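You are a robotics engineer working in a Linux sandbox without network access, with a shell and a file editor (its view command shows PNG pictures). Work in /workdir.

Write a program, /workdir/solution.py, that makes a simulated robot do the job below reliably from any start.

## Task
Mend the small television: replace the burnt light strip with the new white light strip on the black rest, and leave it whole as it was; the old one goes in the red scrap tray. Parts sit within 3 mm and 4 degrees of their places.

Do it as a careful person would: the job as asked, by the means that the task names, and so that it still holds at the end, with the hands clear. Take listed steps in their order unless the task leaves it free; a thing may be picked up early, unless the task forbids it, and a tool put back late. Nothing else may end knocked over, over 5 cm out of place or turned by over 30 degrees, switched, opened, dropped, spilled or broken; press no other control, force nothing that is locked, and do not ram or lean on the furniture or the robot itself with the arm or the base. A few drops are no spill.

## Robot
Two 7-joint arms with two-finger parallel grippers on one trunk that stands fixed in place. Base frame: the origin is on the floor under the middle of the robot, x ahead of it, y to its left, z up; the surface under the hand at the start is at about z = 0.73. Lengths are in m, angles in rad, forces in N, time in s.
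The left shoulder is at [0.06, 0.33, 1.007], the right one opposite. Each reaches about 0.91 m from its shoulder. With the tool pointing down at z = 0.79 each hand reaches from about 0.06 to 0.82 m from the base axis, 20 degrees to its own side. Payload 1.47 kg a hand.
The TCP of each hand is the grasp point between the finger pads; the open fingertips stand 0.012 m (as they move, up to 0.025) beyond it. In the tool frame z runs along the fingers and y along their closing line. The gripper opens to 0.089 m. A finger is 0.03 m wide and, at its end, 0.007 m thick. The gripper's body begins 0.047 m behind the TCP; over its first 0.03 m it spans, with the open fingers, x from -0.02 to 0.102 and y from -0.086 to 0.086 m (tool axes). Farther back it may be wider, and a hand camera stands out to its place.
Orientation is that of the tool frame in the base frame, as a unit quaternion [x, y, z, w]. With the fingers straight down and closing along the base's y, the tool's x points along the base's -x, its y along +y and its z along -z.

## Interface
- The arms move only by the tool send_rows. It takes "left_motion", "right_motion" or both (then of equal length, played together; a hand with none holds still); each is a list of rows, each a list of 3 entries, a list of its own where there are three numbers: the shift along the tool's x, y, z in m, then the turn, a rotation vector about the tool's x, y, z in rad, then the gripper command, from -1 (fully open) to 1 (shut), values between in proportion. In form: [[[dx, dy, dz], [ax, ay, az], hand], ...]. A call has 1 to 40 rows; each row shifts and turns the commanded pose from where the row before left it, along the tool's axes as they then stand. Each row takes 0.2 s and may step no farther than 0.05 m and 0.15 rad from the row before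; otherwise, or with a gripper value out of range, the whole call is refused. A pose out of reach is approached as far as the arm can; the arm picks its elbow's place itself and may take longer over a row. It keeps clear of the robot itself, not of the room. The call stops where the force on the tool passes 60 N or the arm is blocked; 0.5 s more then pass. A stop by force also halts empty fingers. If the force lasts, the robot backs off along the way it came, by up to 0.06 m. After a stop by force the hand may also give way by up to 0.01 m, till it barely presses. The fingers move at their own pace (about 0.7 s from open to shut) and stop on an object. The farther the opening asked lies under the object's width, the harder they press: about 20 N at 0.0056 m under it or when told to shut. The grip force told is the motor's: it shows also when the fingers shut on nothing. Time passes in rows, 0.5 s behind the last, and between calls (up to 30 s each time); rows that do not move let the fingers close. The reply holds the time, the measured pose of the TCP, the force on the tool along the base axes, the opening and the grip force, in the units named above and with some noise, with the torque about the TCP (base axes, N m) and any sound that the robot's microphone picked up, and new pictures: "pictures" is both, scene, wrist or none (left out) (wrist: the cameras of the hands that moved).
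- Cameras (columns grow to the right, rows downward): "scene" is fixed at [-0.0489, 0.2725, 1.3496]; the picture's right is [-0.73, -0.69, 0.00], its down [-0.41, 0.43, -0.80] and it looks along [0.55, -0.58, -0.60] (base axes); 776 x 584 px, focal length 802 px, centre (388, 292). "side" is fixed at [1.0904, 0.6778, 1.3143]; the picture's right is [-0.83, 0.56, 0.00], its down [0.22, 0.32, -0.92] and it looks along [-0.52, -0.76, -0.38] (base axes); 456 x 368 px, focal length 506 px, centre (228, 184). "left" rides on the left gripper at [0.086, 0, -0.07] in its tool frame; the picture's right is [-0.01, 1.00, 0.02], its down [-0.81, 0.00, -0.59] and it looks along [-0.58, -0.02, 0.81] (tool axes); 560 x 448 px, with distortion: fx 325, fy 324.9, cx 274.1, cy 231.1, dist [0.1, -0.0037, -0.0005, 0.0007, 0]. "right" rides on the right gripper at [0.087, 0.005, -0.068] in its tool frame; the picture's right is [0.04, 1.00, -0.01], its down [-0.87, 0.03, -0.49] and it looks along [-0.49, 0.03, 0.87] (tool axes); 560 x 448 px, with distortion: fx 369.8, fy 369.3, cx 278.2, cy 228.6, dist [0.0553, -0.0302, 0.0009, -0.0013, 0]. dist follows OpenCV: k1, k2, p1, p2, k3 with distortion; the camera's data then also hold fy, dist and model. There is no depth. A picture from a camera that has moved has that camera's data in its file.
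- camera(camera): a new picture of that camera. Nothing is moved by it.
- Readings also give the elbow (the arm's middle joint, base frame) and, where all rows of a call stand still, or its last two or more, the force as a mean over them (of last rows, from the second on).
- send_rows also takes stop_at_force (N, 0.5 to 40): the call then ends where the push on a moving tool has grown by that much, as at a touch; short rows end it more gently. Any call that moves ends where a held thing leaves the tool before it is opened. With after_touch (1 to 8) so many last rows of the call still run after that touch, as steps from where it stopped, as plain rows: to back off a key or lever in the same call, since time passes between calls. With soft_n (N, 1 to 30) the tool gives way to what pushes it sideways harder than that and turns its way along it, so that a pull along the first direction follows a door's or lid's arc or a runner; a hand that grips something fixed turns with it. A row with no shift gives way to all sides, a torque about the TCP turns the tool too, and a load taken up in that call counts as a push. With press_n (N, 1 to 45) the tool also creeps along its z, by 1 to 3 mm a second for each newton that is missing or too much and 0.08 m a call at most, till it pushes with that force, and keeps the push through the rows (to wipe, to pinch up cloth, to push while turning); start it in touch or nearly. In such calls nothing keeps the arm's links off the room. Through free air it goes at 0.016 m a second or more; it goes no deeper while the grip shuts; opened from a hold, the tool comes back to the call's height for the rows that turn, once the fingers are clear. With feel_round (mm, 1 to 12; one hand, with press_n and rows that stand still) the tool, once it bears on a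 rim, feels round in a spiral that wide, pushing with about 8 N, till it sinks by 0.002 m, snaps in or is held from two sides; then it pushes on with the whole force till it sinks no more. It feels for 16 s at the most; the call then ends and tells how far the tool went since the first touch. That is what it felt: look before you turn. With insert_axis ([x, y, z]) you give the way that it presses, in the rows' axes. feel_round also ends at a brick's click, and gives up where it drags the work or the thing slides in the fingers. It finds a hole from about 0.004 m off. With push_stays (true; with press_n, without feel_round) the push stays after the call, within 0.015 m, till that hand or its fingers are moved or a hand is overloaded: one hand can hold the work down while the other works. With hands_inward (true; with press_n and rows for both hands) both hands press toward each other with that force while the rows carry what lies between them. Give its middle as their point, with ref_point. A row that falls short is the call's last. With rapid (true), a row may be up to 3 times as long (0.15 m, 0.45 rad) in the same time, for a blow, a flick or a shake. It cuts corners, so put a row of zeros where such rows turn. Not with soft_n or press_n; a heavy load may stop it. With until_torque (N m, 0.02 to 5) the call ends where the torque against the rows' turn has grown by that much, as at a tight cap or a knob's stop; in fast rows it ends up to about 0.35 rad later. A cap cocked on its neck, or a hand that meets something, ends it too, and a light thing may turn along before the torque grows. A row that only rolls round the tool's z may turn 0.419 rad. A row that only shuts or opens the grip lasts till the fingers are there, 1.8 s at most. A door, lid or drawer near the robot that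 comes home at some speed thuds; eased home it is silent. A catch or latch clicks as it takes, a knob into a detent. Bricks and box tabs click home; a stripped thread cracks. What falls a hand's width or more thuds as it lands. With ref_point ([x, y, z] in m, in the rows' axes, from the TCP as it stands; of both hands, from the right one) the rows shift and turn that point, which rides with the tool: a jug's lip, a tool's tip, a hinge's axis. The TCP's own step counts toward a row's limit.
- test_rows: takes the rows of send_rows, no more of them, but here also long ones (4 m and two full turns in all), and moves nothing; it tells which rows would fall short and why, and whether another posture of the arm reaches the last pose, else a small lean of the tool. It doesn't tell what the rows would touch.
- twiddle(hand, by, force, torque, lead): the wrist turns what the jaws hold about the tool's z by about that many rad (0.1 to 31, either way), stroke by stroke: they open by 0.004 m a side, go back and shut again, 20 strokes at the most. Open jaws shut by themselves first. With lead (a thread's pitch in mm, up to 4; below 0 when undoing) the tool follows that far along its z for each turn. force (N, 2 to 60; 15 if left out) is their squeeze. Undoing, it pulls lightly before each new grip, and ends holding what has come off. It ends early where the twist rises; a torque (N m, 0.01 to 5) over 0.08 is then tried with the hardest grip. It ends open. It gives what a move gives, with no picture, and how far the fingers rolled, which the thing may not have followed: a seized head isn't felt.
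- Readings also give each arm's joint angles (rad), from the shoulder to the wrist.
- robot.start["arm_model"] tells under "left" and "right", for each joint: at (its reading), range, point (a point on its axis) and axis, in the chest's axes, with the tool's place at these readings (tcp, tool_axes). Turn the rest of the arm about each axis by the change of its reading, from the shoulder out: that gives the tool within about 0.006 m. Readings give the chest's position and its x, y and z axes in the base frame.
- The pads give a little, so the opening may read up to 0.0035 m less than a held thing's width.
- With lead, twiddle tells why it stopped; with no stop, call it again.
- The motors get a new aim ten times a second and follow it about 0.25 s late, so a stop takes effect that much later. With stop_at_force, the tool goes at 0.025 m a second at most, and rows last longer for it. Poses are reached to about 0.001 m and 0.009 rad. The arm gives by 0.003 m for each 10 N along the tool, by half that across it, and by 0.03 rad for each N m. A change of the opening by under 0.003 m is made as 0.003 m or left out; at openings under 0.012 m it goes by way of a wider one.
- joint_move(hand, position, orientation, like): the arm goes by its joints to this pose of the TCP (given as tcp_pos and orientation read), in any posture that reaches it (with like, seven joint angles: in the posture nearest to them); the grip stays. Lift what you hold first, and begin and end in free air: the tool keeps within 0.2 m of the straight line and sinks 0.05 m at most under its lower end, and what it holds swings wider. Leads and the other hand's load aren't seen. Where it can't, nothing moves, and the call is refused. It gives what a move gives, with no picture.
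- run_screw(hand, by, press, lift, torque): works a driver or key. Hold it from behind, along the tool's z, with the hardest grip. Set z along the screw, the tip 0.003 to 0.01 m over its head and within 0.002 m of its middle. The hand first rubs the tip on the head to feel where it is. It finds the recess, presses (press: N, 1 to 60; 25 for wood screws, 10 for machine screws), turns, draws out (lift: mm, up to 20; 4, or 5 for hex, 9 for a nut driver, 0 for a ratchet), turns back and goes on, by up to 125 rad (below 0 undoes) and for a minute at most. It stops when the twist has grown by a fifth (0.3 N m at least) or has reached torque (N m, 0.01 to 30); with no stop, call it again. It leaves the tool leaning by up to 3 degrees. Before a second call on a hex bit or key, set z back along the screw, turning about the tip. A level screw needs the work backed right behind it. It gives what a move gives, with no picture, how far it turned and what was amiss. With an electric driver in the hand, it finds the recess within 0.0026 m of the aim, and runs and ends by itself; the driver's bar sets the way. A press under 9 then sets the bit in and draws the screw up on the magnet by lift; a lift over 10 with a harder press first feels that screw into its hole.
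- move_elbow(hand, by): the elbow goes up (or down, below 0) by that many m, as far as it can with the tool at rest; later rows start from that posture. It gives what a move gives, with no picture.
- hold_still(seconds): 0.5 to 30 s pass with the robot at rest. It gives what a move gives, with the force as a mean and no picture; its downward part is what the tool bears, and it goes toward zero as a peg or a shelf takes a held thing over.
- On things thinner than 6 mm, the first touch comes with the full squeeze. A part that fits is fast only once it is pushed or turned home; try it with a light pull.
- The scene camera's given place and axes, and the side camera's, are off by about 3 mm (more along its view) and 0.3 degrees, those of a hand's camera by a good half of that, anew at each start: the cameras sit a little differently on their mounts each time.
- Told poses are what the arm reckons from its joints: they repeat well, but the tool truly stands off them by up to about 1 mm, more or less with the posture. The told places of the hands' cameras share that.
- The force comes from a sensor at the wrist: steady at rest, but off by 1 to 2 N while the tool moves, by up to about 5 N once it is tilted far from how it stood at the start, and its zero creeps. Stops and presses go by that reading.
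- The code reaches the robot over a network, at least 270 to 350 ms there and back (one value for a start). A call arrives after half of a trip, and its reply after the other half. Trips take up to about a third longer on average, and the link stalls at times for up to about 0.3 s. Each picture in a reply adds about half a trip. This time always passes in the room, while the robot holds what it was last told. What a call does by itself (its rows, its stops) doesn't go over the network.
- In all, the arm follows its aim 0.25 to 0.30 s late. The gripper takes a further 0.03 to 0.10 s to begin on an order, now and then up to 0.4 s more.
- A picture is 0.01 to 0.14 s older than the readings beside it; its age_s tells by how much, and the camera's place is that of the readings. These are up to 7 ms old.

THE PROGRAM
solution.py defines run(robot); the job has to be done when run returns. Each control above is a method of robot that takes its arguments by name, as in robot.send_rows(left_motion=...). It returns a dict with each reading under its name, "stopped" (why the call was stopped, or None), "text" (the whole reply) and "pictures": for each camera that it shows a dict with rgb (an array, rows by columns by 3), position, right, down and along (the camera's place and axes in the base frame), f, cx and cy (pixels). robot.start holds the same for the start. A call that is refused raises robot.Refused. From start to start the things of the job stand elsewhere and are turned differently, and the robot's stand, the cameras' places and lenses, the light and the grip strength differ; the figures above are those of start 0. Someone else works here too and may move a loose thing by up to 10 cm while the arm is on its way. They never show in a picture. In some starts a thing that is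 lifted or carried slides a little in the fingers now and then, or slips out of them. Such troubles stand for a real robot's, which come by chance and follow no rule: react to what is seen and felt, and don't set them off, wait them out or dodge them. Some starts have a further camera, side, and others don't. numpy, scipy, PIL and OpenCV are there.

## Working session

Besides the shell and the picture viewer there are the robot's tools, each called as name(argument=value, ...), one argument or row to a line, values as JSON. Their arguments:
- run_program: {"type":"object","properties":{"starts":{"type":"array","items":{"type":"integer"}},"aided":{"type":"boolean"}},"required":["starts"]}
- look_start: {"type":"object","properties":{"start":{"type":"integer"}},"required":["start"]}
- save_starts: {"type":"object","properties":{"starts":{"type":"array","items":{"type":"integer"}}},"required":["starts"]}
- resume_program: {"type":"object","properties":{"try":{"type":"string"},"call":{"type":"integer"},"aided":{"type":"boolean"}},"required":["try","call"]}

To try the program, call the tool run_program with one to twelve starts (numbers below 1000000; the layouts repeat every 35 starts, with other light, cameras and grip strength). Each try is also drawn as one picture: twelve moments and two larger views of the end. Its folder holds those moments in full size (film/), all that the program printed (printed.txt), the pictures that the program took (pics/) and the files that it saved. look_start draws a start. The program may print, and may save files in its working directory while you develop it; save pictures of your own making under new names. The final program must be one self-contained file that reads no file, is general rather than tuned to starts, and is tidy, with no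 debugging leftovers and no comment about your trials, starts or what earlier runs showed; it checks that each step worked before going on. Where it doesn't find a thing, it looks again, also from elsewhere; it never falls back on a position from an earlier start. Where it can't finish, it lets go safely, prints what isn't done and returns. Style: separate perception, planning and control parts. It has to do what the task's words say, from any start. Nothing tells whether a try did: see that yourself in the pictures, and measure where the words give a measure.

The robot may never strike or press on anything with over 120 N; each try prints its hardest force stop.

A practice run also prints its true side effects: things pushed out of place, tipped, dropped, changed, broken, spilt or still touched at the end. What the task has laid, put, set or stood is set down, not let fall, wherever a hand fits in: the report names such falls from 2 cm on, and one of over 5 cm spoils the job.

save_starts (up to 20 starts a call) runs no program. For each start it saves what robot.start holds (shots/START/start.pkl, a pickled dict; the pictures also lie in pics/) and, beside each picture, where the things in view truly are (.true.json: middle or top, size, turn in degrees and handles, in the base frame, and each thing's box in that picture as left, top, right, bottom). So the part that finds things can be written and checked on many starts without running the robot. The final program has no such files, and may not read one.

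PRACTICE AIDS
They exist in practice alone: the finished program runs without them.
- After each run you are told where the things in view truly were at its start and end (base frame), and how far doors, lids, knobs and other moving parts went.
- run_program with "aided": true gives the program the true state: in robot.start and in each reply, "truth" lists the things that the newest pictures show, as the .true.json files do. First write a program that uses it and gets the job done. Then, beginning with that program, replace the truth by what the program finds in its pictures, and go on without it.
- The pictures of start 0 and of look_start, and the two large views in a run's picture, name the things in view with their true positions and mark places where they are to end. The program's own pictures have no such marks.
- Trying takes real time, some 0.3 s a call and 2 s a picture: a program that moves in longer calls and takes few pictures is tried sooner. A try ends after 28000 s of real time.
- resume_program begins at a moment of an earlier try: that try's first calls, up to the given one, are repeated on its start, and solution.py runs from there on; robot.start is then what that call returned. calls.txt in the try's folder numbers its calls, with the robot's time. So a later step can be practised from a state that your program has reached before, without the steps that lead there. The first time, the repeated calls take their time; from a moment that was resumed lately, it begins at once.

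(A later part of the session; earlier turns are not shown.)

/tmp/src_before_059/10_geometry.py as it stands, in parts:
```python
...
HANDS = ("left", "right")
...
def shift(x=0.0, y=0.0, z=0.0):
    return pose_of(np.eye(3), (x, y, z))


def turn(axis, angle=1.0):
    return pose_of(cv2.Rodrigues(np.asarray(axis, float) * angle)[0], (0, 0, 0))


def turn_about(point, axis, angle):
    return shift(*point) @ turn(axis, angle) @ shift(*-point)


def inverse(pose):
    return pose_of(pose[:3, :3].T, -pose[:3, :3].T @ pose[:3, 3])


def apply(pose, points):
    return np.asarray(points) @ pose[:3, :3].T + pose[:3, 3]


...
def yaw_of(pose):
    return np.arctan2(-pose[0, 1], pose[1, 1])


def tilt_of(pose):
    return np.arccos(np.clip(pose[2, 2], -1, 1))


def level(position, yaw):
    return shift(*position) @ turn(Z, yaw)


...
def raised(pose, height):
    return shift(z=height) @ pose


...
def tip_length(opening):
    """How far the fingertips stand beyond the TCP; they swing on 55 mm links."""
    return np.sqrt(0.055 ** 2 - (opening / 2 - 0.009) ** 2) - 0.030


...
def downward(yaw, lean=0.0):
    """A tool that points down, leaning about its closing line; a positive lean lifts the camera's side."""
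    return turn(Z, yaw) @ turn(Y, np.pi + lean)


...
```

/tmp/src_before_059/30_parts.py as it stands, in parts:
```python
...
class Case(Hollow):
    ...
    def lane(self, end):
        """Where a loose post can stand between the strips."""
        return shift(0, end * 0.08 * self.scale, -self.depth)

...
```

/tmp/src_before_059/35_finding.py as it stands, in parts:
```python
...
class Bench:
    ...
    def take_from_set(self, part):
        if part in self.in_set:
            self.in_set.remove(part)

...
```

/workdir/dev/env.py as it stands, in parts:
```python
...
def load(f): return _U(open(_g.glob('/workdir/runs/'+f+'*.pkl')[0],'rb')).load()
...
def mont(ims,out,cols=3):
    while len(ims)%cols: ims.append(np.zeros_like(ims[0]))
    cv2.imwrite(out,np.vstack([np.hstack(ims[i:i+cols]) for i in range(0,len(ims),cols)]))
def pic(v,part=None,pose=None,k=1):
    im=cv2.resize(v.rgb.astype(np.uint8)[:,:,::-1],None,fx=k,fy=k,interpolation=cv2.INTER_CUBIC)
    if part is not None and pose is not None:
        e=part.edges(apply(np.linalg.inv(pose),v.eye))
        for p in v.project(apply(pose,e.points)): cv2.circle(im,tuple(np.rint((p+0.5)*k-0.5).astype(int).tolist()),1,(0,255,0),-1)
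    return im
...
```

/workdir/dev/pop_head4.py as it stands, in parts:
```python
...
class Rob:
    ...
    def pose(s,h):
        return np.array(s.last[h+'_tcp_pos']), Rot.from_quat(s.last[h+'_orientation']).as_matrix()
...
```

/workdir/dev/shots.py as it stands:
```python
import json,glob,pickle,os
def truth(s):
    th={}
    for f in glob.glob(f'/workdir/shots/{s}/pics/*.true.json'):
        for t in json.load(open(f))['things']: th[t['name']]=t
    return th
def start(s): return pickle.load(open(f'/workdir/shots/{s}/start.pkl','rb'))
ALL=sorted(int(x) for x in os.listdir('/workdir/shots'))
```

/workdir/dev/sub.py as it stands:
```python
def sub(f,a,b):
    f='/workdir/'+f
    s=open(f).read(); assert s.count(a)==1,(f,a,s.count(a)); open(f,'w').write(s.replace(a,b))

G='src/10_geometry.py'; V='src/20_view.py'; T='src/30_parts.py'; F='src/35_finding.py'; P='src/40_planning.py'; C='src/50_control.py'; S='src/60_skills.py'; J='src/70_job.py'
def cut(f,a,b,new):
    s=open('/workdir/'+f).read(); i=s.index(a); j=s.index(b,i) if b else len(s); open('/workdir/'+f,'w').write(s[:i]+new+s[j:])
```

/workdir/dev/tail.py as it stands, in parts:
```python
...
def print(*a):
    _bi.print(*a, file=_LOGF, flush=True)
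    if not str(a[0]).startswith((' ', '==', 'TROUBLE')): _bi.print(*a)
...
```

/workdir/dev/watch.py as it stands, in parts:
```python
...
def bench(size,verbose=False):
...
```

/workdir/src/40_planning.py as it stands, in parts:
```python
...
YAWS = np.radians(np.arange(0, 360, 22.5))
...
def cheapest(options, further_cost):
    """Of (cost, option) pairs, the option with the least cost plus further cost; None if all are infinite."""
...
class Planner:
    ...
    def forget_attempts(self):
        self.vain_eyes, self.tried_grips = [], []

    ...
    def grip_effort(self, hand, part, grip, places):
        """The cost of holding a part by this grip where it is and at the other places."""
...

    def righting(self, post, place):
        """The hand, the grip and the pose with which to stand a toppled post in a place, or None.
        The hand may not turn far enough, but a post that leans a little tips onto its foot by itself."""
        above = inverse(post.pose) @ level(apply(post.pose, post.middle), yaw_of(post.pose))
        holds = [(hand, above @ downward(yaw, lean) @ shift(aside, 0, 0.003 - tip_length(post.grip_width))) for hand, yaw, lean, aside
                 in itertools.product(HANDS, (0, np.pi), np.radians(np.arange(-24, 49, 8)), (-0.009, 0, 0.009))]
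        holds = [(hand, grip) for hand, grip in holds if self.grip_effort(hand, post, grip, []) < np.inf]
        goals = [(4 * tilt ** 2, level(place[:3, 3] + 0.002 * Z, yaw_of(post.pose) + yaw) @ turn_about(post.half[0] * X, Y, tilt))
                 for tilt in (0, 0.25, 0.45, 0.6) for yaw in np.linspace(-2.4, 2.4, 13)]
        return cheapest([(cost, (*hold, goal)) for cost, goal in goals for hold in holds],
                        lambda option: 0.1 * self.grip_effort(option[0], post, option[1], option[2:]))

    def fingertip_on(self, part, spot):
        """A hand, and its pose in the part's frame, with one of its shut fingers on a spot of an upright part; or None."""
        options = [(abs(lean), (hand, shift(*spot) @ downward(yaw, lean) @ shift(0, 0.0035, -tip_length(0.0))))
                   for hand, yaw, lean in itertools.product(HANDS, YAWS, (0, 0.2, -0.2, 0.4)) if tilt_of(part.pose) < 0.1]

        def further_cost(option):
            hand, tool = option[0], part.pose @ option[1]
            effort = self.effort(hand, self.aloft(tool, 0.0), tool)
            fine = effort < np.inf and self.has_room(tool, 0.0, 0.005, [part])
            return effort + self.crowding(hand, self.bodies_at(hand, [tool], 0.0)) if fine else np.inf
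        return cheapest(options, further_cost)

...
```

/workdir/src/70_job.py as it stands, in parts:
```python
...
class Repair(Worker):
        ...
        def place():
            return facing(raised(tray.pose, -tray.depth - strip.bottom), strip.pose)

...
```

```bash
cd /workdir && grep -v "short post" runs/060_start734/log.txt | grep -vE "send_ [lr](1|9|10|11|12) t" | cut -c1-150; tail -22 runs/059_start734/log.txt | cut -c1-120
```

```text
== step 9 press on the first post: call 145 t0 cpu 0
  146 send_ r2 t311 p[0.5912, 0.0241, 0.8639] F[0.2, -0.1, 0.2] w0.0304 q3=0.29 q7=-1.09 
  147 joint r t313 p[0.612, 0.1151, 0.863] F[0.1, 0.1, 0.0] w0.0304 q3=0.03 q7=-1.10 
  148 send_ r2 t314 p[0.6122, 0.1151, 0.8213] F[0.2, 0.0, 0.0] w0.0304 q3=0.04 q7=-1.10 
  149 look right
     saw case [0.63   0.0317 0.7601] [12.7 -0.  -0. ] size 1.0501 n81 1.00 moved [ 0.3 -0.6  0.1] ERR [ 1.  -2.3 -0.8] 0.7
     saw post [0.6124 0.1135 0.7324] [12.5 -0.  -0. ] size 1.0501 n38 1.00 moved [ 0.2 -0.8 -0. ] ERR [ 0.4 -2.5 -0.9] -0.5
  150 send_ r2 t316 p[0.6124, 0.1128, 0.7807] F[0.0, 0.0, 0.0] w0.0304 q3=0.04 q7=-1.10 
  151 send_ r13 t320 p[0.612, 0.113, 0.7619] F[0.1, -0.1, 0.0] w0.0304 q3=0.04 q7=-1.10 
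  152 send_ r2 t322 p[0.6124, 0.1132, 0.7624] F[0.37, -0.08, 0.68] w0.0144 q3=0.04 q7=-1.10 
  153 send_ r6 t324 p[0.5802, 0.0691, 0.7775] F[0.1, -0.1, -0.1] w0.0144 q3=0.05 q7=-1.12 
  156 send_ r2 t328 p[0.5814, 0.0687, 0.7758] F[0.1, 0.0, -0.2] w0.0144 q3=0.05 q7=-1.12 
  159 send_ r2 t333 p[0.5824, 0.0696, 0.7757] F[0.2, -0.1, -0.1] w0.0144 q3=0.04 q7=-1.11 
  162 send_ r2 t338 p[0.5787, 0.0683, 0.7755] F[0.2, 0.1, -0.2] w0.0144 q3=0.05 q7=-1.11 
  165 send_ r2 t342 p[0.5805, 0.072, 0.7756] F[0.2, 0.1, 0.0] w0.0144 q3=0.06 q7=-1.11 
  168 send_ r2 t347 p[0.5815, 0.0671, 0.7757] F[0.3, 0.0, -0.3] w0.0144 q3=0.06 q7=-1.11 
  171 send_ r2 t352 p[0.5822, 0.0708, 0.7764] F[0.1, 0.0, -0.2] w0.0144 q3=0.06 q7=-1.11 
  172 send_ r2 t353 p[0.5792, 0.0665, 0.7757] F[0.1, 0.1, -0.1] w0.0144 q3=0.05 q7=-1.11 
  174 send_ r2 t357 p[0.5791, 0.0665, 0.7758] F[0.2, 0.0, -0.1] w0.0144 q3=0.06 q7=-1.10 
  177 send_ r2 t361 p[0.5835, 0.0679, 0.7754] F[0.3, 0.1, -0.1] w0.0144 q3=0.06 q7=-1.11 
  178 send_ r2 t363 p[0.5781, 0.0705, 0.7755] F[0.5, -0.4, -0.3] w0.0144 q3=0.06 q7=-1.10 
  180 send_ r2 t366 p[0.5781, 0.0702, 0.776] F[0.2, 0.1, -0.1] w0.0144 q3=0.07 q7=-1.10 
  183 send_ r21 t375 p[0.5804, 0.0694, 0.7704] F[1.17, 0.28, 3.03] w0.0144 q3=0.09 q7=-1.10 
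  184 send_ r21 t380 p[0.5806, 0.0692, 0.77] F[-0.23, -0.11, 5.64] w0.0144 q3=0.07 q7=-1.10 
  185 send_ r21 t385 p[0.5808, 0.0694, 0.7695] F[0.78, 0.99, 6.21] w0.0144 q3=0.10 q7=-1.09 
  186 send_ r21 t390 p[0.5813, 0.0694, 0.7692] F[-0.19, -0.95, 9.56] w0.0144 q3=0.08 q7=-1.10 
  187 send_ r21 t395 p[0.5812, 0.0692, 0.7686] F[0.43, 0.2, 9.94] w0.0144 q3=0.07 q7=-1.11 
  188 send_ r21 t400 p[0.5806, 0.0687, 0.7656] F[0.8, 0.97, 8.33] w0.0140 q3=0.08 q7=-1.09 
  189 send_ r21 t406 p[0.581, 0.0692, 0.7651] F[-0.82, -0.29, 11.6] w0.0140 q3=0.07 q7=-1.10 
  190 send_ r6 t408 p[0.5813, 0.0693, 0.7658] F[-0.05, -0.3, 2.87] w0.0140 q3=0.07 q7=-1.10 
  191 send_ r3 t409 p[0.5809, 0.069, 0.77] F[0.0, 0.0, -0.1] w0.0140 q3=0.07 q7=-1.10 
  192 send_ r8 t411 p[0.5815, 0.0694, 0.7674] F[0.5, 0.0, 0.6] w0.0140 q3=0.07 q7=-1.10 ['touch']
  193 send_ r2 t413 p[0.5815, 0.0694, 0.7674] F[0.24, 0.01, -0.13] w0.0293 q3=0.07 q7=-1.10 
  194 send_ r3 t414 p[0.5807, 0.0688, 0.8273] F[0.0, -0.1, -0.1] w0.0293 q3=0.08 q7=-1.10 
  195 send_ r2 t416 p[0.581, 0.0688, 0.8272] F[0.12, 0.0, -0.22] w0.0000 q3=0.08 q7=-1.10 
  197 look right
     saw case [0.63   0.0324 0.76  ] [12.7 -0.  -0. ] size 1.0501 n150 1.00 moved [ 0.   0.8 -0.1] ERR [ 1.  -1.6 -1. ] 0.7
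     saw post [0.5812 0.0697 0.7408] [12.7 -0.  -0. ] size 1.0501 n37 0.96 moved [ 0.4  0.5 -0. ] ERR [ 1.2 -3.3 -1.5] -20.3
  198 send_ r2 t420 p[0.5851, 0.0701, 0.799] F[0.3, 0.1, 0.0] w0.0000 q3=0.09 q7=-1.10 
  199 send_ r15 t423 p[0.5851, 0.0712, 0.7856] F[0.1, 0.2, 1.2] w0.0000 q3=0.09 q7=-1.10 ['touch']
  200 send_ r5 t425 p[0.5844, 0.0713, 0.7853] F[-0.06, 0.48, 2.76] w0.0000 q3=0.09 q7=-1.10 
  201 send_ r5 t427 p[0.5844, 0.0706, 0.7846] F[-0.1, 0.78, 4.96] w0.0000 q3=0.09 q7=-1.10 
  202 send_ r5 t429 p[0.5846, 0.0707, 0.7842] F[0.06, 1.0, 6.4] w0.0000 q3=0.09 q7=-1.10 
  203 send_ r5 t431 p[0.585, 0.0712, 0.7836] F[0.04, 1.28, 8.13] w0.0000 q3=0.09 q7=-1.10 
  204 send_ r5 t433 p[0.5848, 0.071, 0.7832] F[0.11, 1.76, 9.44] w0.0000 q3=0.09 q7=-1.10 
  205 send_ r5 t435 p[0.5846, 0.0705, 0.7829] F[-0.02, 1.75, 11.55] w0.0000 q3=0.09 q7=-1.10 
  206 send_ r5 t437 p[0.5847, 0.07, 0.7825] F[0.3, 1.7, 13.65] w0.0000 q3=0.09 q7=-1.10 
  207 send_ r5 t439 p[0.5858, 0.0691, 0.7827] F[0.97, 1.13, 14.87] w0.0000 q3=0.09 q7=-1.10 
  208 send_ r5 t441 p[0.5856, 0.0681, 0.7826] F[1.35, 0.78, 17.97] w0.0000 q3=0.09 q7=-1.10 
  209 send_ r5 t442 p[0.5855, 0.0682, 0.7825] F[1.33, 0.35, 19.84] w0.0000 q3=0.09 q7=-1.10 
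  210 send_ r5 t444 p[0.5844, 0.0689, 0.7811] F[0.6, 0.9, 20.55] w0.0000 q3=0.09 q7=-1.10 
  211 send_ r5 t446 p[0.5841, 0.0697, 0.7806] F[-0.42, 1.4, 23.0] w0.0000 q3=0.09 q7=-1.10 
  212 send_ r5 t448 p[0.584, 0.0696, 0.7805] F[0.31, 2.76, 23.87] w0.0000 q3=0.09 q7=-1.10 
  213 send_ r5 t450 p[0.583, 0.0698, 0.78] F[-0.08, 2.85, 25.8] w0.0000 q3=0.09 q7=-1.10 
  214 send_ r5 t452 p[0.5846, 0.0673, 0.7778] F[1.76, 2.44, 24.66] w0.0000 q3=0.09 q7=-1.10 ['heard: snap']
  215 send_ r6 t454 p[0.585, 0.0697, 0.7787] F[0.13, -0.92, 2.85] w0.0000 q3=0.09 q7=-1.10 
  216 send_ r2 t456 p[0.5848, 0.0704, 0.8438] F[0.2, 0.4, -0.9] w0.0000 q3=0.10 q7=-1.10 
== step 10 press on the second post: call 216 t456 cpu 1
  217 send_ r2 t457 p[0.5849, 0.0705, 0.8439] F[0.26, 0.17, -0.3] w0.0289 q3=0.10 q7=-1.10 
  218 send_ r4 t460 p[0.6503, -0.0484, 0.8219] F[0.3, 0.1, -0.2] w0.0289 q3=0.09 q7=-1.32 
  219 look right
     saw case [0.6291 0.0325 0.7598] [12.6 -0.  -0. ] size 1.0501 n122 1.00 moved [-0.9  0.  -0.2] ERR [ 0.1 -1.5 -1.1] 0.6
     saw post [ 0.6487 -0.0494  0.7326] [12.9 -0.   0. ] size 1.0501 n38 1.00 moved [-0.  -0.3 -0. ] ERR [ 0.7 -2.4 -0.8] 0.9
  220 send_ r2 t462 p[0.6483, -0.0489, 0.7801] F[0.2, 0.0, -0.1] w0.0289 q3=0.09 q7=-1.30 
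  221 send_ r13 t466 p[0.6483, -0.0486, 0.7619] F[0.2, 0.0, -0.1] w0.0289 q3=0.09 q7=-1.30 
  222 send_ r2 t467 p[0.6483, -0.0486, 0.7621] F[0.19, 0.02, -0.02] w0.0144 q3=0.09 q7=-1.30 
  223 send_ r6 t469 p[0.6011, -0.0237, 0.777] F[0.4, -0.4, -0.4] w0.0144 q3=0.07 q7=-1.24 
  226 send_ r2 t475 p[0.6004, -0.0228, 0.7745] F[0.1, 0.1, -0.2] w0.0144 q3=0.07 q7=-1.24 
  229 send_ r2 t479 p[0.6024, -0.0217, 0.7754] F[0.5, 0.1, -0.2] w0.0144 q3=0.07 q7=-1.23 
  232 send_ r2 t484 p[0.5983, -0.023, 0.7746] F[0.2, 0.0, -0.2] w0.0144 q3=0.08 q7=-1.23 
  235 send_ r2 t488 p[0.5998, -0.0206, 0.7749] F[0.3, 0.1, -0.2] w0.0144 q3=0.08 q7=-1.22 
  238 send_ r2 t493 p[0.6015, -0.0237, 0.7752] F[0.3, -0.1, -0.1] w0.0144 q3=0.08 q7=-1.24 
  241 send_ r2 t498 p[0.6021, -0.0205, 0.7751] F[0.3, 0.1, -0.3] w0.0144 q3=0.08 q7=-1.22 
  242 send_ r2 t499 p[0.5988, -0.025, 0.7747] F[0.2, -0.1, -0.3] w0.0144 q3=0.08 q7=-1.23 
  244 send_ r2 t503 p[0.5985, -0.0249, 0.7742] F[0.2, 0.0, -0.4] w0.0144 q3=0.08 q7=-1.23 
  247 send_ r2 t507 p[0.603, -0.0238, 0.7749] F[0.1, -0.1, -0.2] w0.0144 q3=0.09 q7=-1.24 
  248 send_ r2 t509 p[0.5989, -0.0207, 0.7744] F[0.2, 0.0, -0.3] w0.0144 q3=0.09 q7=-1.23 
  250 send_ r2 t512 p[0.5984, -0.0212, 0.7747] F[0.2, 0.0, -0.2] w0.0144 q3=0.09 q7=-1.23 
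  253 send_ r2 t517 p[0.6003, -0.0222, 0.7751] F[0.4, -0.1, -0.3] w0.0144 q3=0.09 q7=-1.22 
  255 send_ r21 t525 p[0.6009, -0.023, 0.7702] F[0.61, 0.71, 3.13] w0.0144 q3=0.11 q7=-1.21 
  256 send_ r21 t530 p[0.6008, -0.0221, 0.7695] F[0.28, 0.29, 4.52] w0.0144 q3=0.10 q7=-1.21 
  257 send_ r21 t535 p[0.6011, -0.0221, 0.769] F[0.22, 0.03, 6.86] w0.0144 q3=0.09 q7=-1.22 
  258 send_ r21 t540 p[0.601, -0.0223, 0.769] F[0.29, 0.38, 9.39] w0.0144 q3=0.11 q7=-1.21 
  259 send_ r21 t545 p[0.6007, -0.0219, 0.7687] F[-0.58, -0.29, 10.76] w0.0144 q3=0.10 q7=-1.21 
  260 send_ r21 t550 p[0.6, -0.0226, 0.765] F[1.0, 0.2, 9.07] w0.0140 q3=0.09 q7=-1.22 
  261 send_ r6 t552 p[0.6005, -0.0225, 0.7662] F[-0.71, -0.76, 2.65] w0.0140 q3=0.09 q7=-1.22 
  262 send_ r3 t554 p[0.6, -0.0227, 0.7706] F[0.3, -0.1, -0.2] w0.0140 q3=0.09 q7=-1.22 
  264 send_ r2 t558 p[0.6006, -0.022, 0.7667] F[0.35, -0.18, 0.04] w0.0293 q3=0.09 q7=-1.22 
  265 send_ r3 t559 p[0.6004, -0.0223, 0.8268] F[0.1, -0.2, -0.1] w0.0293 q3=0.10 q7=-1.23 
  266 send_ r2 t561 p[0.6006, -0.0218, 0.827] F[0.25, -0.04, -0.22] w0.0000 q3=0.10 q7=-1.22 
  268 look right
     saw case [0.6294 0.0325 0.7598] [12.7 -0.  -0. ] size 1.0501 n135 0.93 moved [ 0.3  0.1 -0. ] ERR [ 0.4 -1.5 -1.2] 0.7
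     saw post [ 0.6008 -0.023   0.741 ] [12.5  0.   0. ] size 1.0501 n38 1.00 moved [ 0.3 -0.7 -0. ] ERR [ 0.8 -2.  -1.4] 19.5
  269 send_ r2 t564 p[0.6041, -0.0219, 0.7986] F[0.5, 0.1, -0.2] w0.0000 q3=0.11 q7=-1.22 
  270 send_ r15 t568 p[0.6047, -0.0215, 0.7859] F[0.2, -0.1, 1.2] w0.0000 q3=0.10 q7=-1.21 ['touch']
  271 send_ r5 t570 p[0.6039, -0.022, 0.7856] F[0.09, -0.32, 2.99] w0.0000 q3=0.10 q7=-1.21 
  272 send_ r5 t572 p[0.6044, -0.0219, 0.785] F[0.17, -0.3, 5.02] w0.0000 q3=0.10 q7=-1.21 
  273 send_ r5 t574 p[0.6046, -0.0223, 0.7843] F[-0.02, -0.39, 6.74] w0.0000 q3=0.10 q7=-1.21 
  274 send_ r5 t576 p[0.6047, -0.0215, 0.784] F[0.54, -0.49, 8.8] w0.0000 q3=0.10 q7=-1.21 
  275 send_ r5 t578 p[0.6051, -0.0218, 0.7837] F[0.95, -0.75, 10.93] w0.0000 q3=0.10 q7=-1.21 
  276 send_ r5 t580 p[0.605, -0.0218, 0.7836] F[0.94, -0.67, 12.29] w0.0000 q3=0.10 q7=-1.21 
  277 send_ r5 t582 p[0.6052, -0.0221, 0.7833] F[1.02, -0.88, 14.6] w0.0000 q3=0.10 q7=-1.21 
  278 send_ r5 t584 p[0.5993, -0.0234, 0.7691] F[0.2, 0.03, 2.82] w0.0000 q3=0.10 q7=-1.21 
  279 send_ r6 t586 p[0.6044, -0.0218, 0.7684] F[0.25, -0.09, -0.19] w0.0000 q3=0.10 q7=-1.21 
  280 send_ r3 t587 p[0.6038, -0.0221, 0.8434] F[0.2, 0.0, -0.4] w0.0000 q3=0.12 q7=-1.22 
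  282 joint r t592 p[0.5727, 0.0025, 0.9405] F[0.2, 0.5, -0.8] w0.0000 q3=-0.01 q7=0.27 
  283 look right
     saw case [0.6285 0.0328 0.7589] [12.6 -0.  -0. ] size 1.0501 n218 1.00 moved [-0.9  0.3 -0.9] ERR [-0.5 -1.2 -2. ] 0.6
  284 send_ r4 t595 p[0.5096, 0.0115, 0.8168] F[0.1, 0.5, -0.8] w0.0000 q3=-0.06 q7=0.49 
  285 look right
  286 send_ r2 t598 p[0.5094, 0.0114, 0.8668] F[0.0, 0.4, -0.4] w0.0000 q3=-0.03 q7=0.45 
  287 joint r t602 p[0.5698, 0.0434, 0.8668] F[0.0, 0.8, -0.8] w0.0000 q3=0.04 q7=-2.49 
  289 look right
TROUBLE press on the second post -> it doesn't click
Couldn't press on the second post: it doesn't click.
  292 joint r t612 p[0.3586, -0.2999, 1.0585] F[0.3, -0.1, -0.1] w0.0000 q3=0.00 q7=-1.57 
== step 10 press on the second post: call 292 t612 cpu 4
TROUBLE press on the second post -> no hand can stand the post up again
Couldn't press on the second post: no hand can stand the post up again.
== step 10 press on the second post: call 292 t612 cpu 5
TROUBLE press on the second post -> no hand can stand the post up again
Couldn't press on the second post: no hand can stand the post up again.
== step 10 press on the second post: call 292 t612 cpu 5
TROUBLE press on the second post -> no hand can stand the post up again
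Couldn't press on the second post: no hand can stand the post up again.
== step 10 press on the second post: call 292 t612 cpu 6
TROUBLE press on the second post -> no hand can stand the post up again
Couldn't press on the second post: no hand can stand the post up again.
== step 10 press on the second post: call 292 t612 cpu 6
TROUBLE press on the second post -> no hand can stand the post up again
Couldn't press on the second post: no hand can stand the post up again.
== step 10 press on the second post: call 292 t612 cpu 6
TROUBLE press on the second post -> no hand can stand the post up again
Couldn't press on the second post: no hand can stand the post up again.
== step 10 press on the second post: call 292 t612 cpu 7
TROUBLE press on the second post -> no hand can stand the post up again
Couldn't press on the second post: no hand can stand the post up again.
Not done: press on the second post; put back the diffuser; put back the screen
END call 292 t612 cpu 7
  390 send_ l2 t913 p[0.5504, 0.0169, 0.802] F[-0.45, -0.31, -0.8] w0.0359 q3=0.28 q7=-0.63 ['stops so far: 1, the harde
  391 send_ l3 t915 p[0.5499, 0.0166, 0.8623] F[-0.4, -0.4, -0.8] w0.0359 q3=0.31 q7=-0.66 ['stops so far: 1, the hardes
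  392 look right
     saw screen [0.6292 0.035  0.7847] [12.7  0.   0. ] size 1.0501 n203 0.94 moved [ 0.  -0.1  1.2] ERR [ 0.2  2.  -1.5
  393 send_ l2 t917 p[0.55, 0.0164, 0.8621] F[-0.49, -0.3, -0.5] w0.0000 q3=0.31 q7=-0.66 ['stops so far: 1, the hardest
  394 joint l t919 p[0.6267, 0.0326, 0.8629] F[-0.3, -0.4, -0.4] w0.0000 q3=0.02 q7=-0.47 ['stops so far: 1, the hardest
  395 send_ l1 t920 p[0.6264, 0.0326, 0.8589] F[-0.4, -0.3, -0.6] w0.0000 q3=0.02 q7=-0.47 ['stops so far: 1, the hardes
  396 look left
     saw screen [0.6281 0.0345 0.7841] [12.4 -0.1  0.1] size 1.0501 n134 1.00 moved [-1.1 -0.6  0.2] ERR [-0.9  1.5 -2.1
  397 send_ l2 t922 p[0.6252, 0.0323, 0.8135] F[-0.3, -0.3, -0.3] w0.0000 q3=0.02 q7=-0.46 ['stops so far: 1, the hardes
  398 send_ l15 t925 p[0.6254, 0.0329, 0.8003] F[-0.4, -0.3, 0.0] w0.0000 q3=0.02 q7=-0.46 ['stops so far: 1, the hardes
  399 send_ l5 t927 p[0.6258, 0.0327, 0.8002] F[-1.13, 0.1, 2.61] w0.0000 q3=0.02 q7=-0.46 ['stops so far: 1, the hardes
  400 send_ l5 t929 p[0.6256, 0.0328, 0.8001] F[-0.52, 0.05, 4.83] w0.0000 q3=0.02 q7=-0.46 ['stops so far: 1, the harde
  401 send_ l5 t931 p[0.6255, 0.0327, 0.8001] F[-0.82, 1.13, 7.44] w0.0000 q3=0.02 q7=-0.46 ['stops so far: 1, the harde
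  402 send_ l5 t932 p[0.6254, 0.0327, 0.8] F[-0.79, 0.63, 9.51] w0.0000 q3=0.02 q7=-0.46 ['stops so far: 1, the hardest 
  403 send_ l5 t934 p[0.6254, 0.0326, 0.7999] F[-1.11, 1.5, 12.02] w0.0000 q3=0.02 q7=-0.46 ['stops so far: 1, the harde
  404 send_ l5 t936 p[0.6249, 0.0328, 0.7991] F[-0.64, 0.84, 13.16] w0.0000 q3=0.02 q7=-0.46 ['heard: snap', 'stops so f
  405 send_ l6 t939 p[0.625, 0.0328, 0.7992] F[-0.66, -0.42, 0.36] w0.0000 q3=0.02 q7=-0.46 ['stops so far: 1, the harde
  406 send_ l2 t940 p[0.6254, 0.0326, 0.8587] F[-0.5, -0.6, -1.1] w0.0000 q3=0.03 q7=-0.46 ['stops so far: 1, the hardes
  407 joint l t943 p[0.3581, 0.3601, 1.0587] F[-0.4, -0.5, -0.5] w0.0000 q3=-0.00 q7=0.00 ['stops so far: 1, the hardest
  408 send_ r8 t945 p[0.3577, -0.2997, 1.059] F[0.1, -0.4, 0.1] w0.0000 q3=-0.04 q7=1.59 ['stops so far: 1, the hardest 
END call 408 t945 cpu 16
```

```bash
cd /workdir && ls runs/060_start734/pics | tail; cat dev/env.py; cat dev/mont.py
```

```text
259_right.json
259_right.png
312_right.json
312_right.png
328_right.json
328_right.png
330_right.json
330_right.png
334_right.json
334_right.png
import glob as _g,sys,pickle,time
for _f in sorted(_g.glob('/workdir/src/[1-9]*.py')): exec(compile(open(_f).read(),_f,'exec'))
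sys.path.insert(0,'/workdir/dev')
import shots
np.set_printoptions(suppress=True,precision=4,linewidth=170)
def tool_of(d,h): return pose_of(Rotation.from_quat(d[h+'_orientation']).as_matrix(),d[h+'_tcp_pos'])
_M={}
def mount(s,h):
    if (s,h) not in _M:
        d=shots.start(s); _M[s,h]=measure_mount_error([d['pictures'][h]],[tool_of(d,h)])[0]
    return _M[s,h]
def oldview(f,h='right',s=0):
    d=pickle.load(open('/workdir/runs/'+f+'.pkl','rb'))
    return View(d['pic'],tool_of(d['read'],h),d['read'][h+'_gripper_width'],mount(s,h))
def draw(v,part,pose,name,k=2):
    im=cv2.resize(v.rgb.astype(np.uint8)[:,:,::-1],None,fx=k,fy=k,interpolation=cv2.INTER_CUBIC)
    e=part.edges(apply(np.linalg.inv(pose),v.eye))
    for p in v.project(apply(pose,e.points)): cv2.circle(im,tuple(np.rint((p+0.5)*k-0.5).astype(int).tolist()),1,(0,0,255),-1)
    cv2.imwrite(name,im)
def rep(tag,s): print(tag,s.pose[:3,3],np.degrees([yaw_of(s.pose),s.pose[2,0],s.pose[2,1]]).round(2),round(s.growth,4),s.support,round(s.share,2))
class _U(pickle.Unpickler):
    def persistent_load(s,k): return None if k=='robot' else globals()[k]
def _setstate(s,d): s.__dict__.update(d); s.rgb=s.rgb.astype(np.float32)
View.__setstate__=_setstate
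def load(f): return _U(open(_g.glob('/workdir/runs/'+f+'*.pkl')[0],'rb')).load()
TRUE={'screen':'silver-framed screen','diffuser':'white diffuser panel','case':'small television case','burnt strip':'burnt light strip','new strip':'white light strip','post':'blue support post','scrap tray':'red scrap tray'}
def part_in(d,name,k=0): return [p for p in d['parts'] if p.name==name][k]
def true_pose(d,part):
    ts=[t for t in d['truth'] if t['name']==TRUE[part.name]]
    if not ts: return None
    t=min(ts,key=lambda t:np.linalg.norm(part.pose[:3,3]-t['centre']))
    return facing(level((*t['centre'][:2],t['centre'][2]-(part.top+part.bottom)/2),np.radians(t['yaw']+90)),part.pose)
def mont(ims,out,cols=3):
    while len(ims)%cols: ims.append(np.zeros_like(ims[0]))
    cv2.imwrite(out,np.vstack([np.hstack(ims[i:i+cols]) for i in range(0,len(ims),cols)]))
def pic(v,part=None,pose=None,k=1):
    im=cv2.resize(v.rgb.astype(np.uint8)[:,:,::-1],None,fx=k,fy=k,interpolation=cv2.INTER_CUBIC)
    if part is not None and pose is not None:
        e=part.edges(apply(np.linalg.inv(pose),v.eye))
        for p in v.project(apply(pose,e.points)): cv2.circle(im,tuple(np.rint((p+0.5)*k-0.5).astype(int).tolist()),1,(0,255,0),-1)
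    return im
def picview(f,s,h=None,opening=0.0149):
    import json
    p=json.load(open('/workdir/runs/'+f+'.json')); p['rgb']=cv2.imread('/workdir/runs/'+f+'.png')[:,:,::-1]
    if h is None: return View(p)
    d=shots.start(s); m=inverse(tool_of(d,h))@View(d['pictures'][h]).camera
    return View(p,View(p).camera@inverse(m),opening,mount(s,h))
def masked(v,part=None,pose=None):
    im=pic(v,part,pose); im[v.open_area==0]=im[v.open_area==0]*np.array([0.6,0.6,1.0]); return im
import sys,cv2,numpy as np
out=sys.argv[1]; cols=int(sys.argv[2]); sc=float(sys.argv[3]); fs=sys.argv[4:]
ims=[cv2.imread(f) for f in fs]
ims=[cv2.resize(i,None,fx=sc,fy=sc,interpolation=cv2.INTER_CUBIC if sc>1 else cv2.INTER_AREA) for i in ims]
H=max(i.shape[0] for i in ims);W=max(i.shape[1] for i in ims)
rows=(len(ims)+cols-1)//cols
o=np.zeros((rows*H,cols*W,3),np.uint8)
for k,i in enumerate(ims):
    o[k//cols*H:k//cols*H+i.shape[0],k%cols*W:k%cols*W+i.shape[1]]=i
    lab='/'.join(p for p in fs[k].split('/') if p not in('runs','pics','files'))[-32:]
    cv2.putText(o,lab,(k%cols*W+3,k//cols*H+14),0,0.45,(0,255,255),1)
cv2.imwrite(out,o)
```

```bash
cd /workdir && cat > /tmp/a.py <<'E'
exec(open('/workdir/dev/env.py').read())
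ims=[]
for n in (268,283,285,289):
    d=load('060_start734/v%03d'%n); ims.append(pic(d['view']))
    print(n,[(t['centre'],t['tilt'],t['yaw']) for t in d['truth'] if 'post' in t['name']])
mont(ims,'/tmp/m.png',2)
w=load('060_start734/state10_292')
for k,p in w.bench.posts.items(): print(k,p.pose[:3,3],np.degrees([tilt_of(p.pose),yaw_of(p.pose)]),(inverse(w.bench.case.pose)@p.pose)[:3,3])
E
python /tmp/a.py
```

```text
268 [([0.657, 0.088, 0.745], 0, -78.0), ([0.678, -0.003, 0.745], 0, -78.0), ([0.58, 0.071, 0.745], 0, -56.0), ([0.6, -0.021, 0.752], 2, -97.0)]
283 [([0.657, 0.088, 0.745], 0, -78.0), ([0.678, -0.003, 0.745], 0, -78.0), ([0.58, 0.071, 0.745], 0, -56.0), ([0.567, 0.038, 0.741], 90, -162.0)]
285 [([0.657, 0.088, 0.745], 0, -78.0), ([0.678, -0.003, 0.745], 0, -78.0), ([0.58, 0.071, 0.745], 0, -56.0), ([0.567, 0.038, 0.741], 90, -162.0)]
289 [([0.657, 0.088, 0.745], 0, -78.0), ([0.678, -0.003, 0.745], 0, -78.0), ([0.58, 0.071, 0.745], 0, -56.0), ([0.567, 0.038, 0.741], 90, -162.0)]
(-1, -1) [0.564  0.0464 0.7439] [ 90.  -67.5] [-0.06    0.0274 -0.015 ]
(-1, 1) [0.5792 0.0702 0.7337] [ 0.     12.6375] [-0.0399  0.0473 -0.0252]
(1, -1) [ 0.6778 -0.0046  0.7337] [ 0.     12.6375] [ 0.0399 -0.0473 -0.0252]
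(1, 1) [0.6571 0.0876 0.7337] [ 0.     12.6375] [ 0.0399  0.0473 -0.0252]
```

View /tmp/m.png

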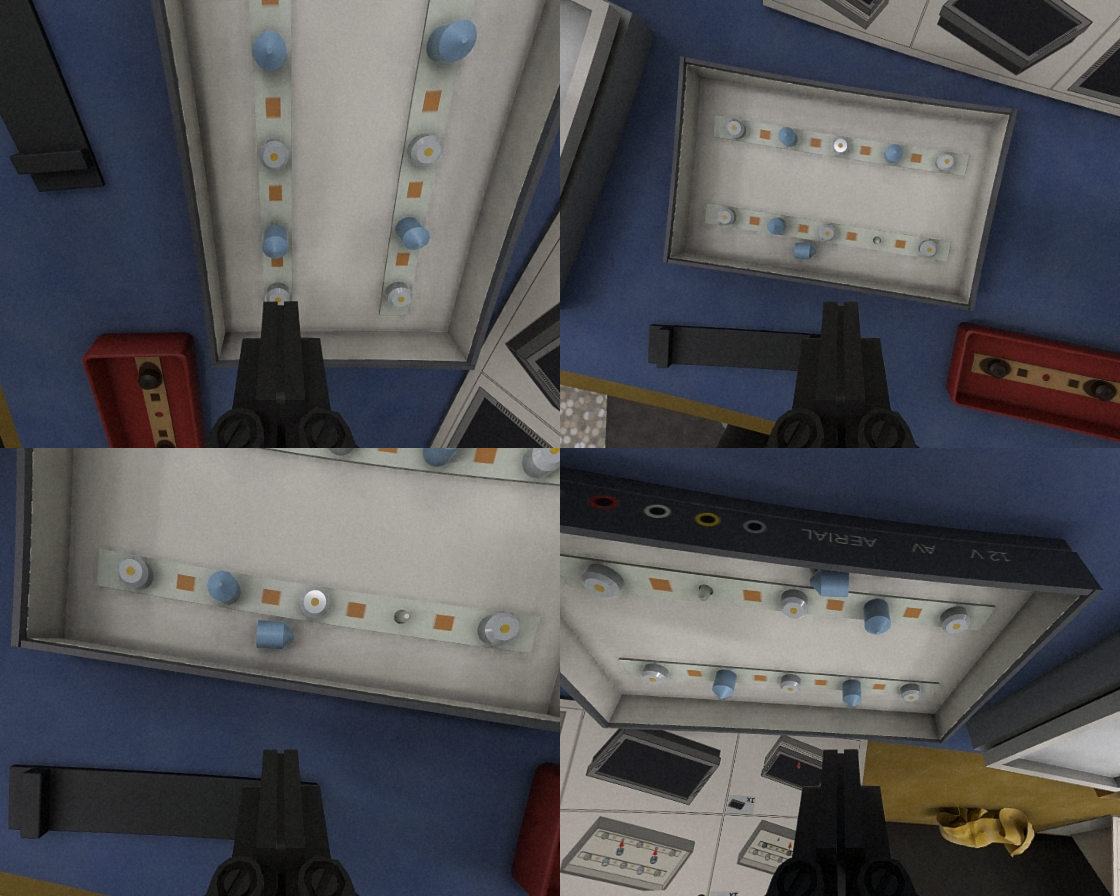

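```bash
cd /workdir
cat > /tmp/e.py <<'E'
exec(open('/workdir/dev/sub.py').read())
cut(P,"    def righting(self","    def fingertip_on(",'''    def righting(self, post, place):
        """The hand, the grip and the pose with which to stand a toppled post in a place, or None.
        The hand may not turn far enough, but a post that leans a little tips onto its foot by itself.
        One that lies too awkwardly is only brought to the middle of the case, if need be by its ends."""
        above, heading = inverse(post.pose) @ level(apply(post.pose, post.middle), yaw_of(post.pose)), yaw_of(post.pose)

        def holds(spot, yaws, leans):
            ways = ((hand, above @ shift(spot) @ downward(yaw, lean) @ shift(aside, 0, 0.003 - tip_length(post.grip_width)))
                    for hand, yaw, lean, aside in itertools.product(HANDS, yaws, np.radians(leans), (0, -0.009, 0.009)))
            return [(hand, grip) for hand, grip in ways if self.grip_effort(hand, post, grip, []) < np.inf]

        def best(goals, holds):
            return cheapest([(cost, (*hold, goal)) for cost, goal in goals for hold in holds],
                            lambda option: 0.1 * self.grip_effort(option[0], post, option[1], option[2:]))

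        by_sides = holds(0.0, (0, np.pi), np.arange(-24, 49, 8))
        standing = [(4 * tilt ** 2, level(place[:3, 3] + 0.002 * Z, heading + yaw) @ turn_about(post.half[0] * X, Y, tilt))
                    for tilt in (0, 0.25, 0.45, 0.6) for yaw in np.linspace(-2.4, 2.4, 13)]
        middle = raised(self.bench.case.pose @ self.bench.case.lane(0), post.half[0] + 0.002)
        lying = [(0.0, middle @ turn(Z, yaw) @ inverse(above)) for yaw in (-np.pi / 2, np.pi / 2)]
        return best(standing, by_sides) or best(lying, by_sides + holds(0.002, (-np.pi / 2, np.pi / 2), (0, -16, 16)))

''')
E
python /tmp/e.py
cat > dev/right.py <<'E'
exec(open('/workdir/dev/env.py').read())
import multiprocessing as mp
def one(f):
    w=load(f); b=w.bench; pl=w.planner; pl.forget_attempts(); case=b.case; post=b.posts[w.side,-1]; b.take_from_set(post)
    rng=np.random.default_rng(1); out=[]
    for k in range(24):
        yaw=rng.uniform(-np.pi,np.pi)
        x=[rng.uniform(-0.02,0.02),w.side*rng.uniform(0.056,0.069)][k%2]*case.scale; y=rng.uniform(-0.115,0.115)*case.scale
        post.pose=case.pose@level((x,y,-case.depth+post.half[0]),yaw)@turn(Y,np.pi/2)@shift(*-post.middle)
        loc=apply(inverse(case.pose)@post.pose,post.skin)
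        over=np.maximum(np.abs(loc[:,:2]).max(0)-(case.half-case.rim),0)*np.sign([x,y])
        post.pose=shift(*-case.pose[:3,:2]@over)@post.pose
        t=time.time(); r=''
        for step in range(3):
            c=pl.righting(post,case.pose@case.lane(-1))
            if c is None: r+='X'; break
            if tilt_of(c[2])<0.7: r+='s%.0f'%(10*tilt_of(c[2])); break
            r+='l'; post.pose=raised(c[2],-0.002)
        out.append((k%2,r,time.time()-t,round(1000*(x-over[0])),round(1000*y),round(np.degrees(yaw))))
    return f,w.side,out
if __name__=='__main__':
    fs=['060_start734/state10_292']+[f[len('/workdir/runs/'):-4] for f in sorted(_g.glob('/workdir/runs/049_*/state10_*.pkl'))][:7]
    for f,side,out in mp.Pool(4).imap(one,fs):
        print(f[:13],side,'mid',' '.join(o[1] for o in out if not o[0]),'| side',' '.join(o[1] for o in out if o[0]),'tmax %.0f'%max(o[2] for o in out))
        if len(sys.argv)>1: print([o[3:] for o in out if 'X' in o[1]])
E
nproc; time OMP_NUM_THREADS=1 python dev/right.py v
```

```text
2
060_start734/ -1 mid X s5 s6 s5 ls5 ls5 ls5 ls5 ls5 X s5 s6 | side X X X X X X X X X X X X tmax 24
[(19, 108, 4), (-70, -22, -68), (-63, -11, -61), (-65, 116, 90), (-66, -93, -122), (-65, -106, -166), (-66, 61, 122), (-61, -101, -111), (-68, 53, -81), (-61, -4, 110), (-3, -115, 142), (-70, 93, 62), (-70, -81, 119), (-62, -19, -37)]
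049_start110/ 1 mid X s6 s6 s5 X s6 ls5 ls5 ls5 X s6 s5 | side X X X X X X X ls5 X X X X tmax 32
[(19, 107, 4), (69, -22, -68), (62, -11, -61), (65, 115, 90), (65, -92, -122), (11, 100, 44), (64, -104, -166), (65, 60, 122), (61, -100, -111), (60, -4, 110), (-3, -113, 142), (69, 92, 62), (69, -80, 119), (62, -19, -37)]
049_start111/ -1 mid X s6 s6 s6 ls6 ls6 ls5 ls6 ls6 X s6 s5 | side X X X X X X X X X X X X tmax 40
[(19, 106, 4), (-69, -22, -68), (-62, -11, -61), (-64, 114, 90), (-65, -91, -122), (-64, -104, -166), (-65, 60, 122), (-60, -99, -111), (-66, 52, -81), (-60, -4, 110), (-3, -113, 142), (-69, 91, 62), (-69, -80, 119), (-61, -19, -37)]
049_start145/ 1 mid X s6 s6 s5 X s6 ls5 ls5 ls5 X s6 s5 | side X X X X X X X ls5 X X X X tmax 32
[(19, 107, 4), (69, -22, -68), (62, -11, -61), (65, 115, 90), (65, -92, -122), (11, 100, 44), (64, -105, -166), (65, 60, 122), (61, -100, -111), (60, -4, 110), (-3, -114, 142), (69, 92, 62), (69, -80, 119), (62, -19, -37)]
049_start146/ -1 mid X s5 s6 s5 X ls5 ls5 ls5 ls5 X s5 s5 | side X X X X X X X X X X X X tmax 30
[(19, 107, 4), (-70, -22, -68), (-62, -11, -61), (-65, 115, 90), (-65, -92, -122), (12, 100, 44), (-65, -105, -166), (-65, 61, 122), (-61, -100, -111), (-67, 53, -81), (-60, -4, 110), (-3, -114, 142), (-69, 92, 62), (-69, -80, 119), (-62, -19, -37)]
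049_start62/s 1 mid X s6 s6 ls6 X s6 ls6 ls6 ls6 X s6 s6 | side X X X X X X X X X X X X tmax 17
[(18, 101, 4), (66, -20, -68), (59, -10, -61), (61, 109, 90), (62, -87, -122), (11, 94, 44), (61, -99, -166), (61, 57, 122), (57, -94, -111), (63, 50, -81), (57, -4, 110), (-3, -107, 142), (66, 87, 62), (65, -76, 119), (58, -18, -37)]
049_start75/s 1 mid X s6 s6 s6 X ls6 ls5 ls6 ls6 X ls6 s5 | side X X X X X X X ls5 X X X X tmax 40
[(19, 107, 4), (69, -22, -68), (62, -11, -61), (65, 115, 90), (65, -92, -122), (11, 100, 44), (64, -104, -166), (65, 60, 122), (61, -100, -111), (60, -4, 110), (-3, -113, 142), (69, 92, 62), (69, -80, 119), (62, -19, -37)]
049_start76/s -1 mid X s5 s6 s5 X ls5 ls5 ls5 ls5 X s5 s5 | side X X X X X X X X X X X X tmax 19
[(19, 107, 4), (-70, -22, -68), (-62, -11, -61), (-65, 115, 90), (-65, -92, -122), (12, 100, 44), (-65, -105, -166), (-65, 61, 122), (-61, -100, -111), (-67, 53, -81), (-60, -4, 110), (-3, -114, 142), (-69, 92, 62), (-70, -80, 119), (-62, -19, -37)]
real	6m2.190s
user	11m49.809s
sys	0m3.020s
```

```bash
cd /workdir && cat > /tmp/e.py <<'E'
exec(open('/workdir/dev/sub.py').read())
cut(P,"    def righting(self","    def fingertip_on(",'''    def righting(self, post, place):
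        """The hand, the grip and the pose with which to stand a toppled post in a place, or None.
        The hand may not turn far enough, but a post that leans a little tips onto its foot by itself.
        One that lies too awkwardly is only laid in the middle of the case."""
        case, middle, heading = self.bench.case, apply(post.pose, post.middle), yaw_of(post.pose)

        def holds(yaws, leans):
            tools = [shift(*middle) @ downward(yaw, lean) @ shift(aside, 0, 0.003 - tip_length(post.grip_width))
                     for yaw, lean, aside in itertools.product(yaws, leans, (0, -0.0095, 0.0095))]
            ways = itertools.product(HANDS, inverse(post.pose) @ tools)
            return [(hand, grip) for hand, grip in ways if self.grip_effort(hand, post, grip, []) < np.inf]

        def best(goals, ways):
            return cheapest([(cost, (*way, goal)) for cost, goal in goals for way in ways],
                            lambda option: 0.1 * self.grip_effort(option[0], post, option[1], option[2:]))

        by_its_sides = holds(heading + YAWS[::8], np.radians(np.arange(-24, 49, 8)))
        standing = [(4 * tilt ** 2, level(place[:3, 3] + 0.002 * Z, heading + yaw) @ turn_about(post.half[0] * X, Y, tilt))
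                    for tilt in (0, 0.25, 0.45, 0.6) for yaw in np.linspace(-2.4, 2.4, 13)]
        lying = [(0.0, case.pose @ case.lane(0) @ level((post.half[0] + 0.002) * Z, yaw) @ turn(Y, np.pi / 2)) for yaw in YAWS[4::8]]
        return best(standing, by_its_sides) or best(lying, by_its_sides or holds(yaw_of(case.pose) + YAWS[::4], [0.0]))

''')
E
python /tmp/e.py; sed -i 's/\[:7\]/[:3]/; s/mp.Pool(4)/mp.Pool(2)/' dev/right.py; time OMP_NUM_THREADS=1 python dev/right.py v
```

```text
060_start734/ -1 mid X s5 s6 s5 ls5 ls5 ls5 ls5 s6 ls5 s5 s6 | side X X X ls5 X X X ls5 ls5 X X X tmax 11
[(19, 108, 4), (-70, -22, -68), (-63, -11, -61), (-65, 116, 90), (-65, -106, -166), (-66, 61, 122), (-61, -101, -111), (-70, 93, 62), (-70, -81, 119), (-62, -19, -37)]
049_start110/ 1 mid X s6 s6 s5 ls5 s6 ls5 ls5 s6 ls5 s5 s5 | side X X X X X X X ls5 ls5 X X X tmax 13
[(19, 107, 4), (69, -22, -68), (62, -11, -61), (65, 115, 90), (65, -92, -122), (64, -104, -166), (65, 60, 122), (61, -100, -111), (69, 92, 62), (69, -80, 119), (62, -19, -37)]
049_start111/ -1 mid X s5 s6 s5 ls5 ls5 ls5 ls5 ls5 ls5 s5 s5 | side X X X ls5 X X X ls5 ls5 X X X tmax 15
[(19, 106, 4), (-69, -22, -68), (-62, -11, -61), (-64, 114, 90), (-64, -104, -166), (-65, 60, 122), (-60, -99, -111), (-69, 91, 62), (-69, -80, 119), (-61, -19, -37)]
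049_start145/ 1 mid X s6 s6 s5 ls5 s6 ls5 ls5 s6 ls5 s5 s5 | side X X X X X X X ls5 ls5 X X X tmax 13
[(19, 107, 4), (69, -22, -68), (62, -11, -61), (65, 115, 90), (65, -92, -122), (64, -105, -166), (65, 60, 122), (61, -100, -111), (69, 92, 62), (69, -80, 119), (62, -19, -37)]
real	4m6.467s
user	7m32.520s
sys	0m1.569s
```

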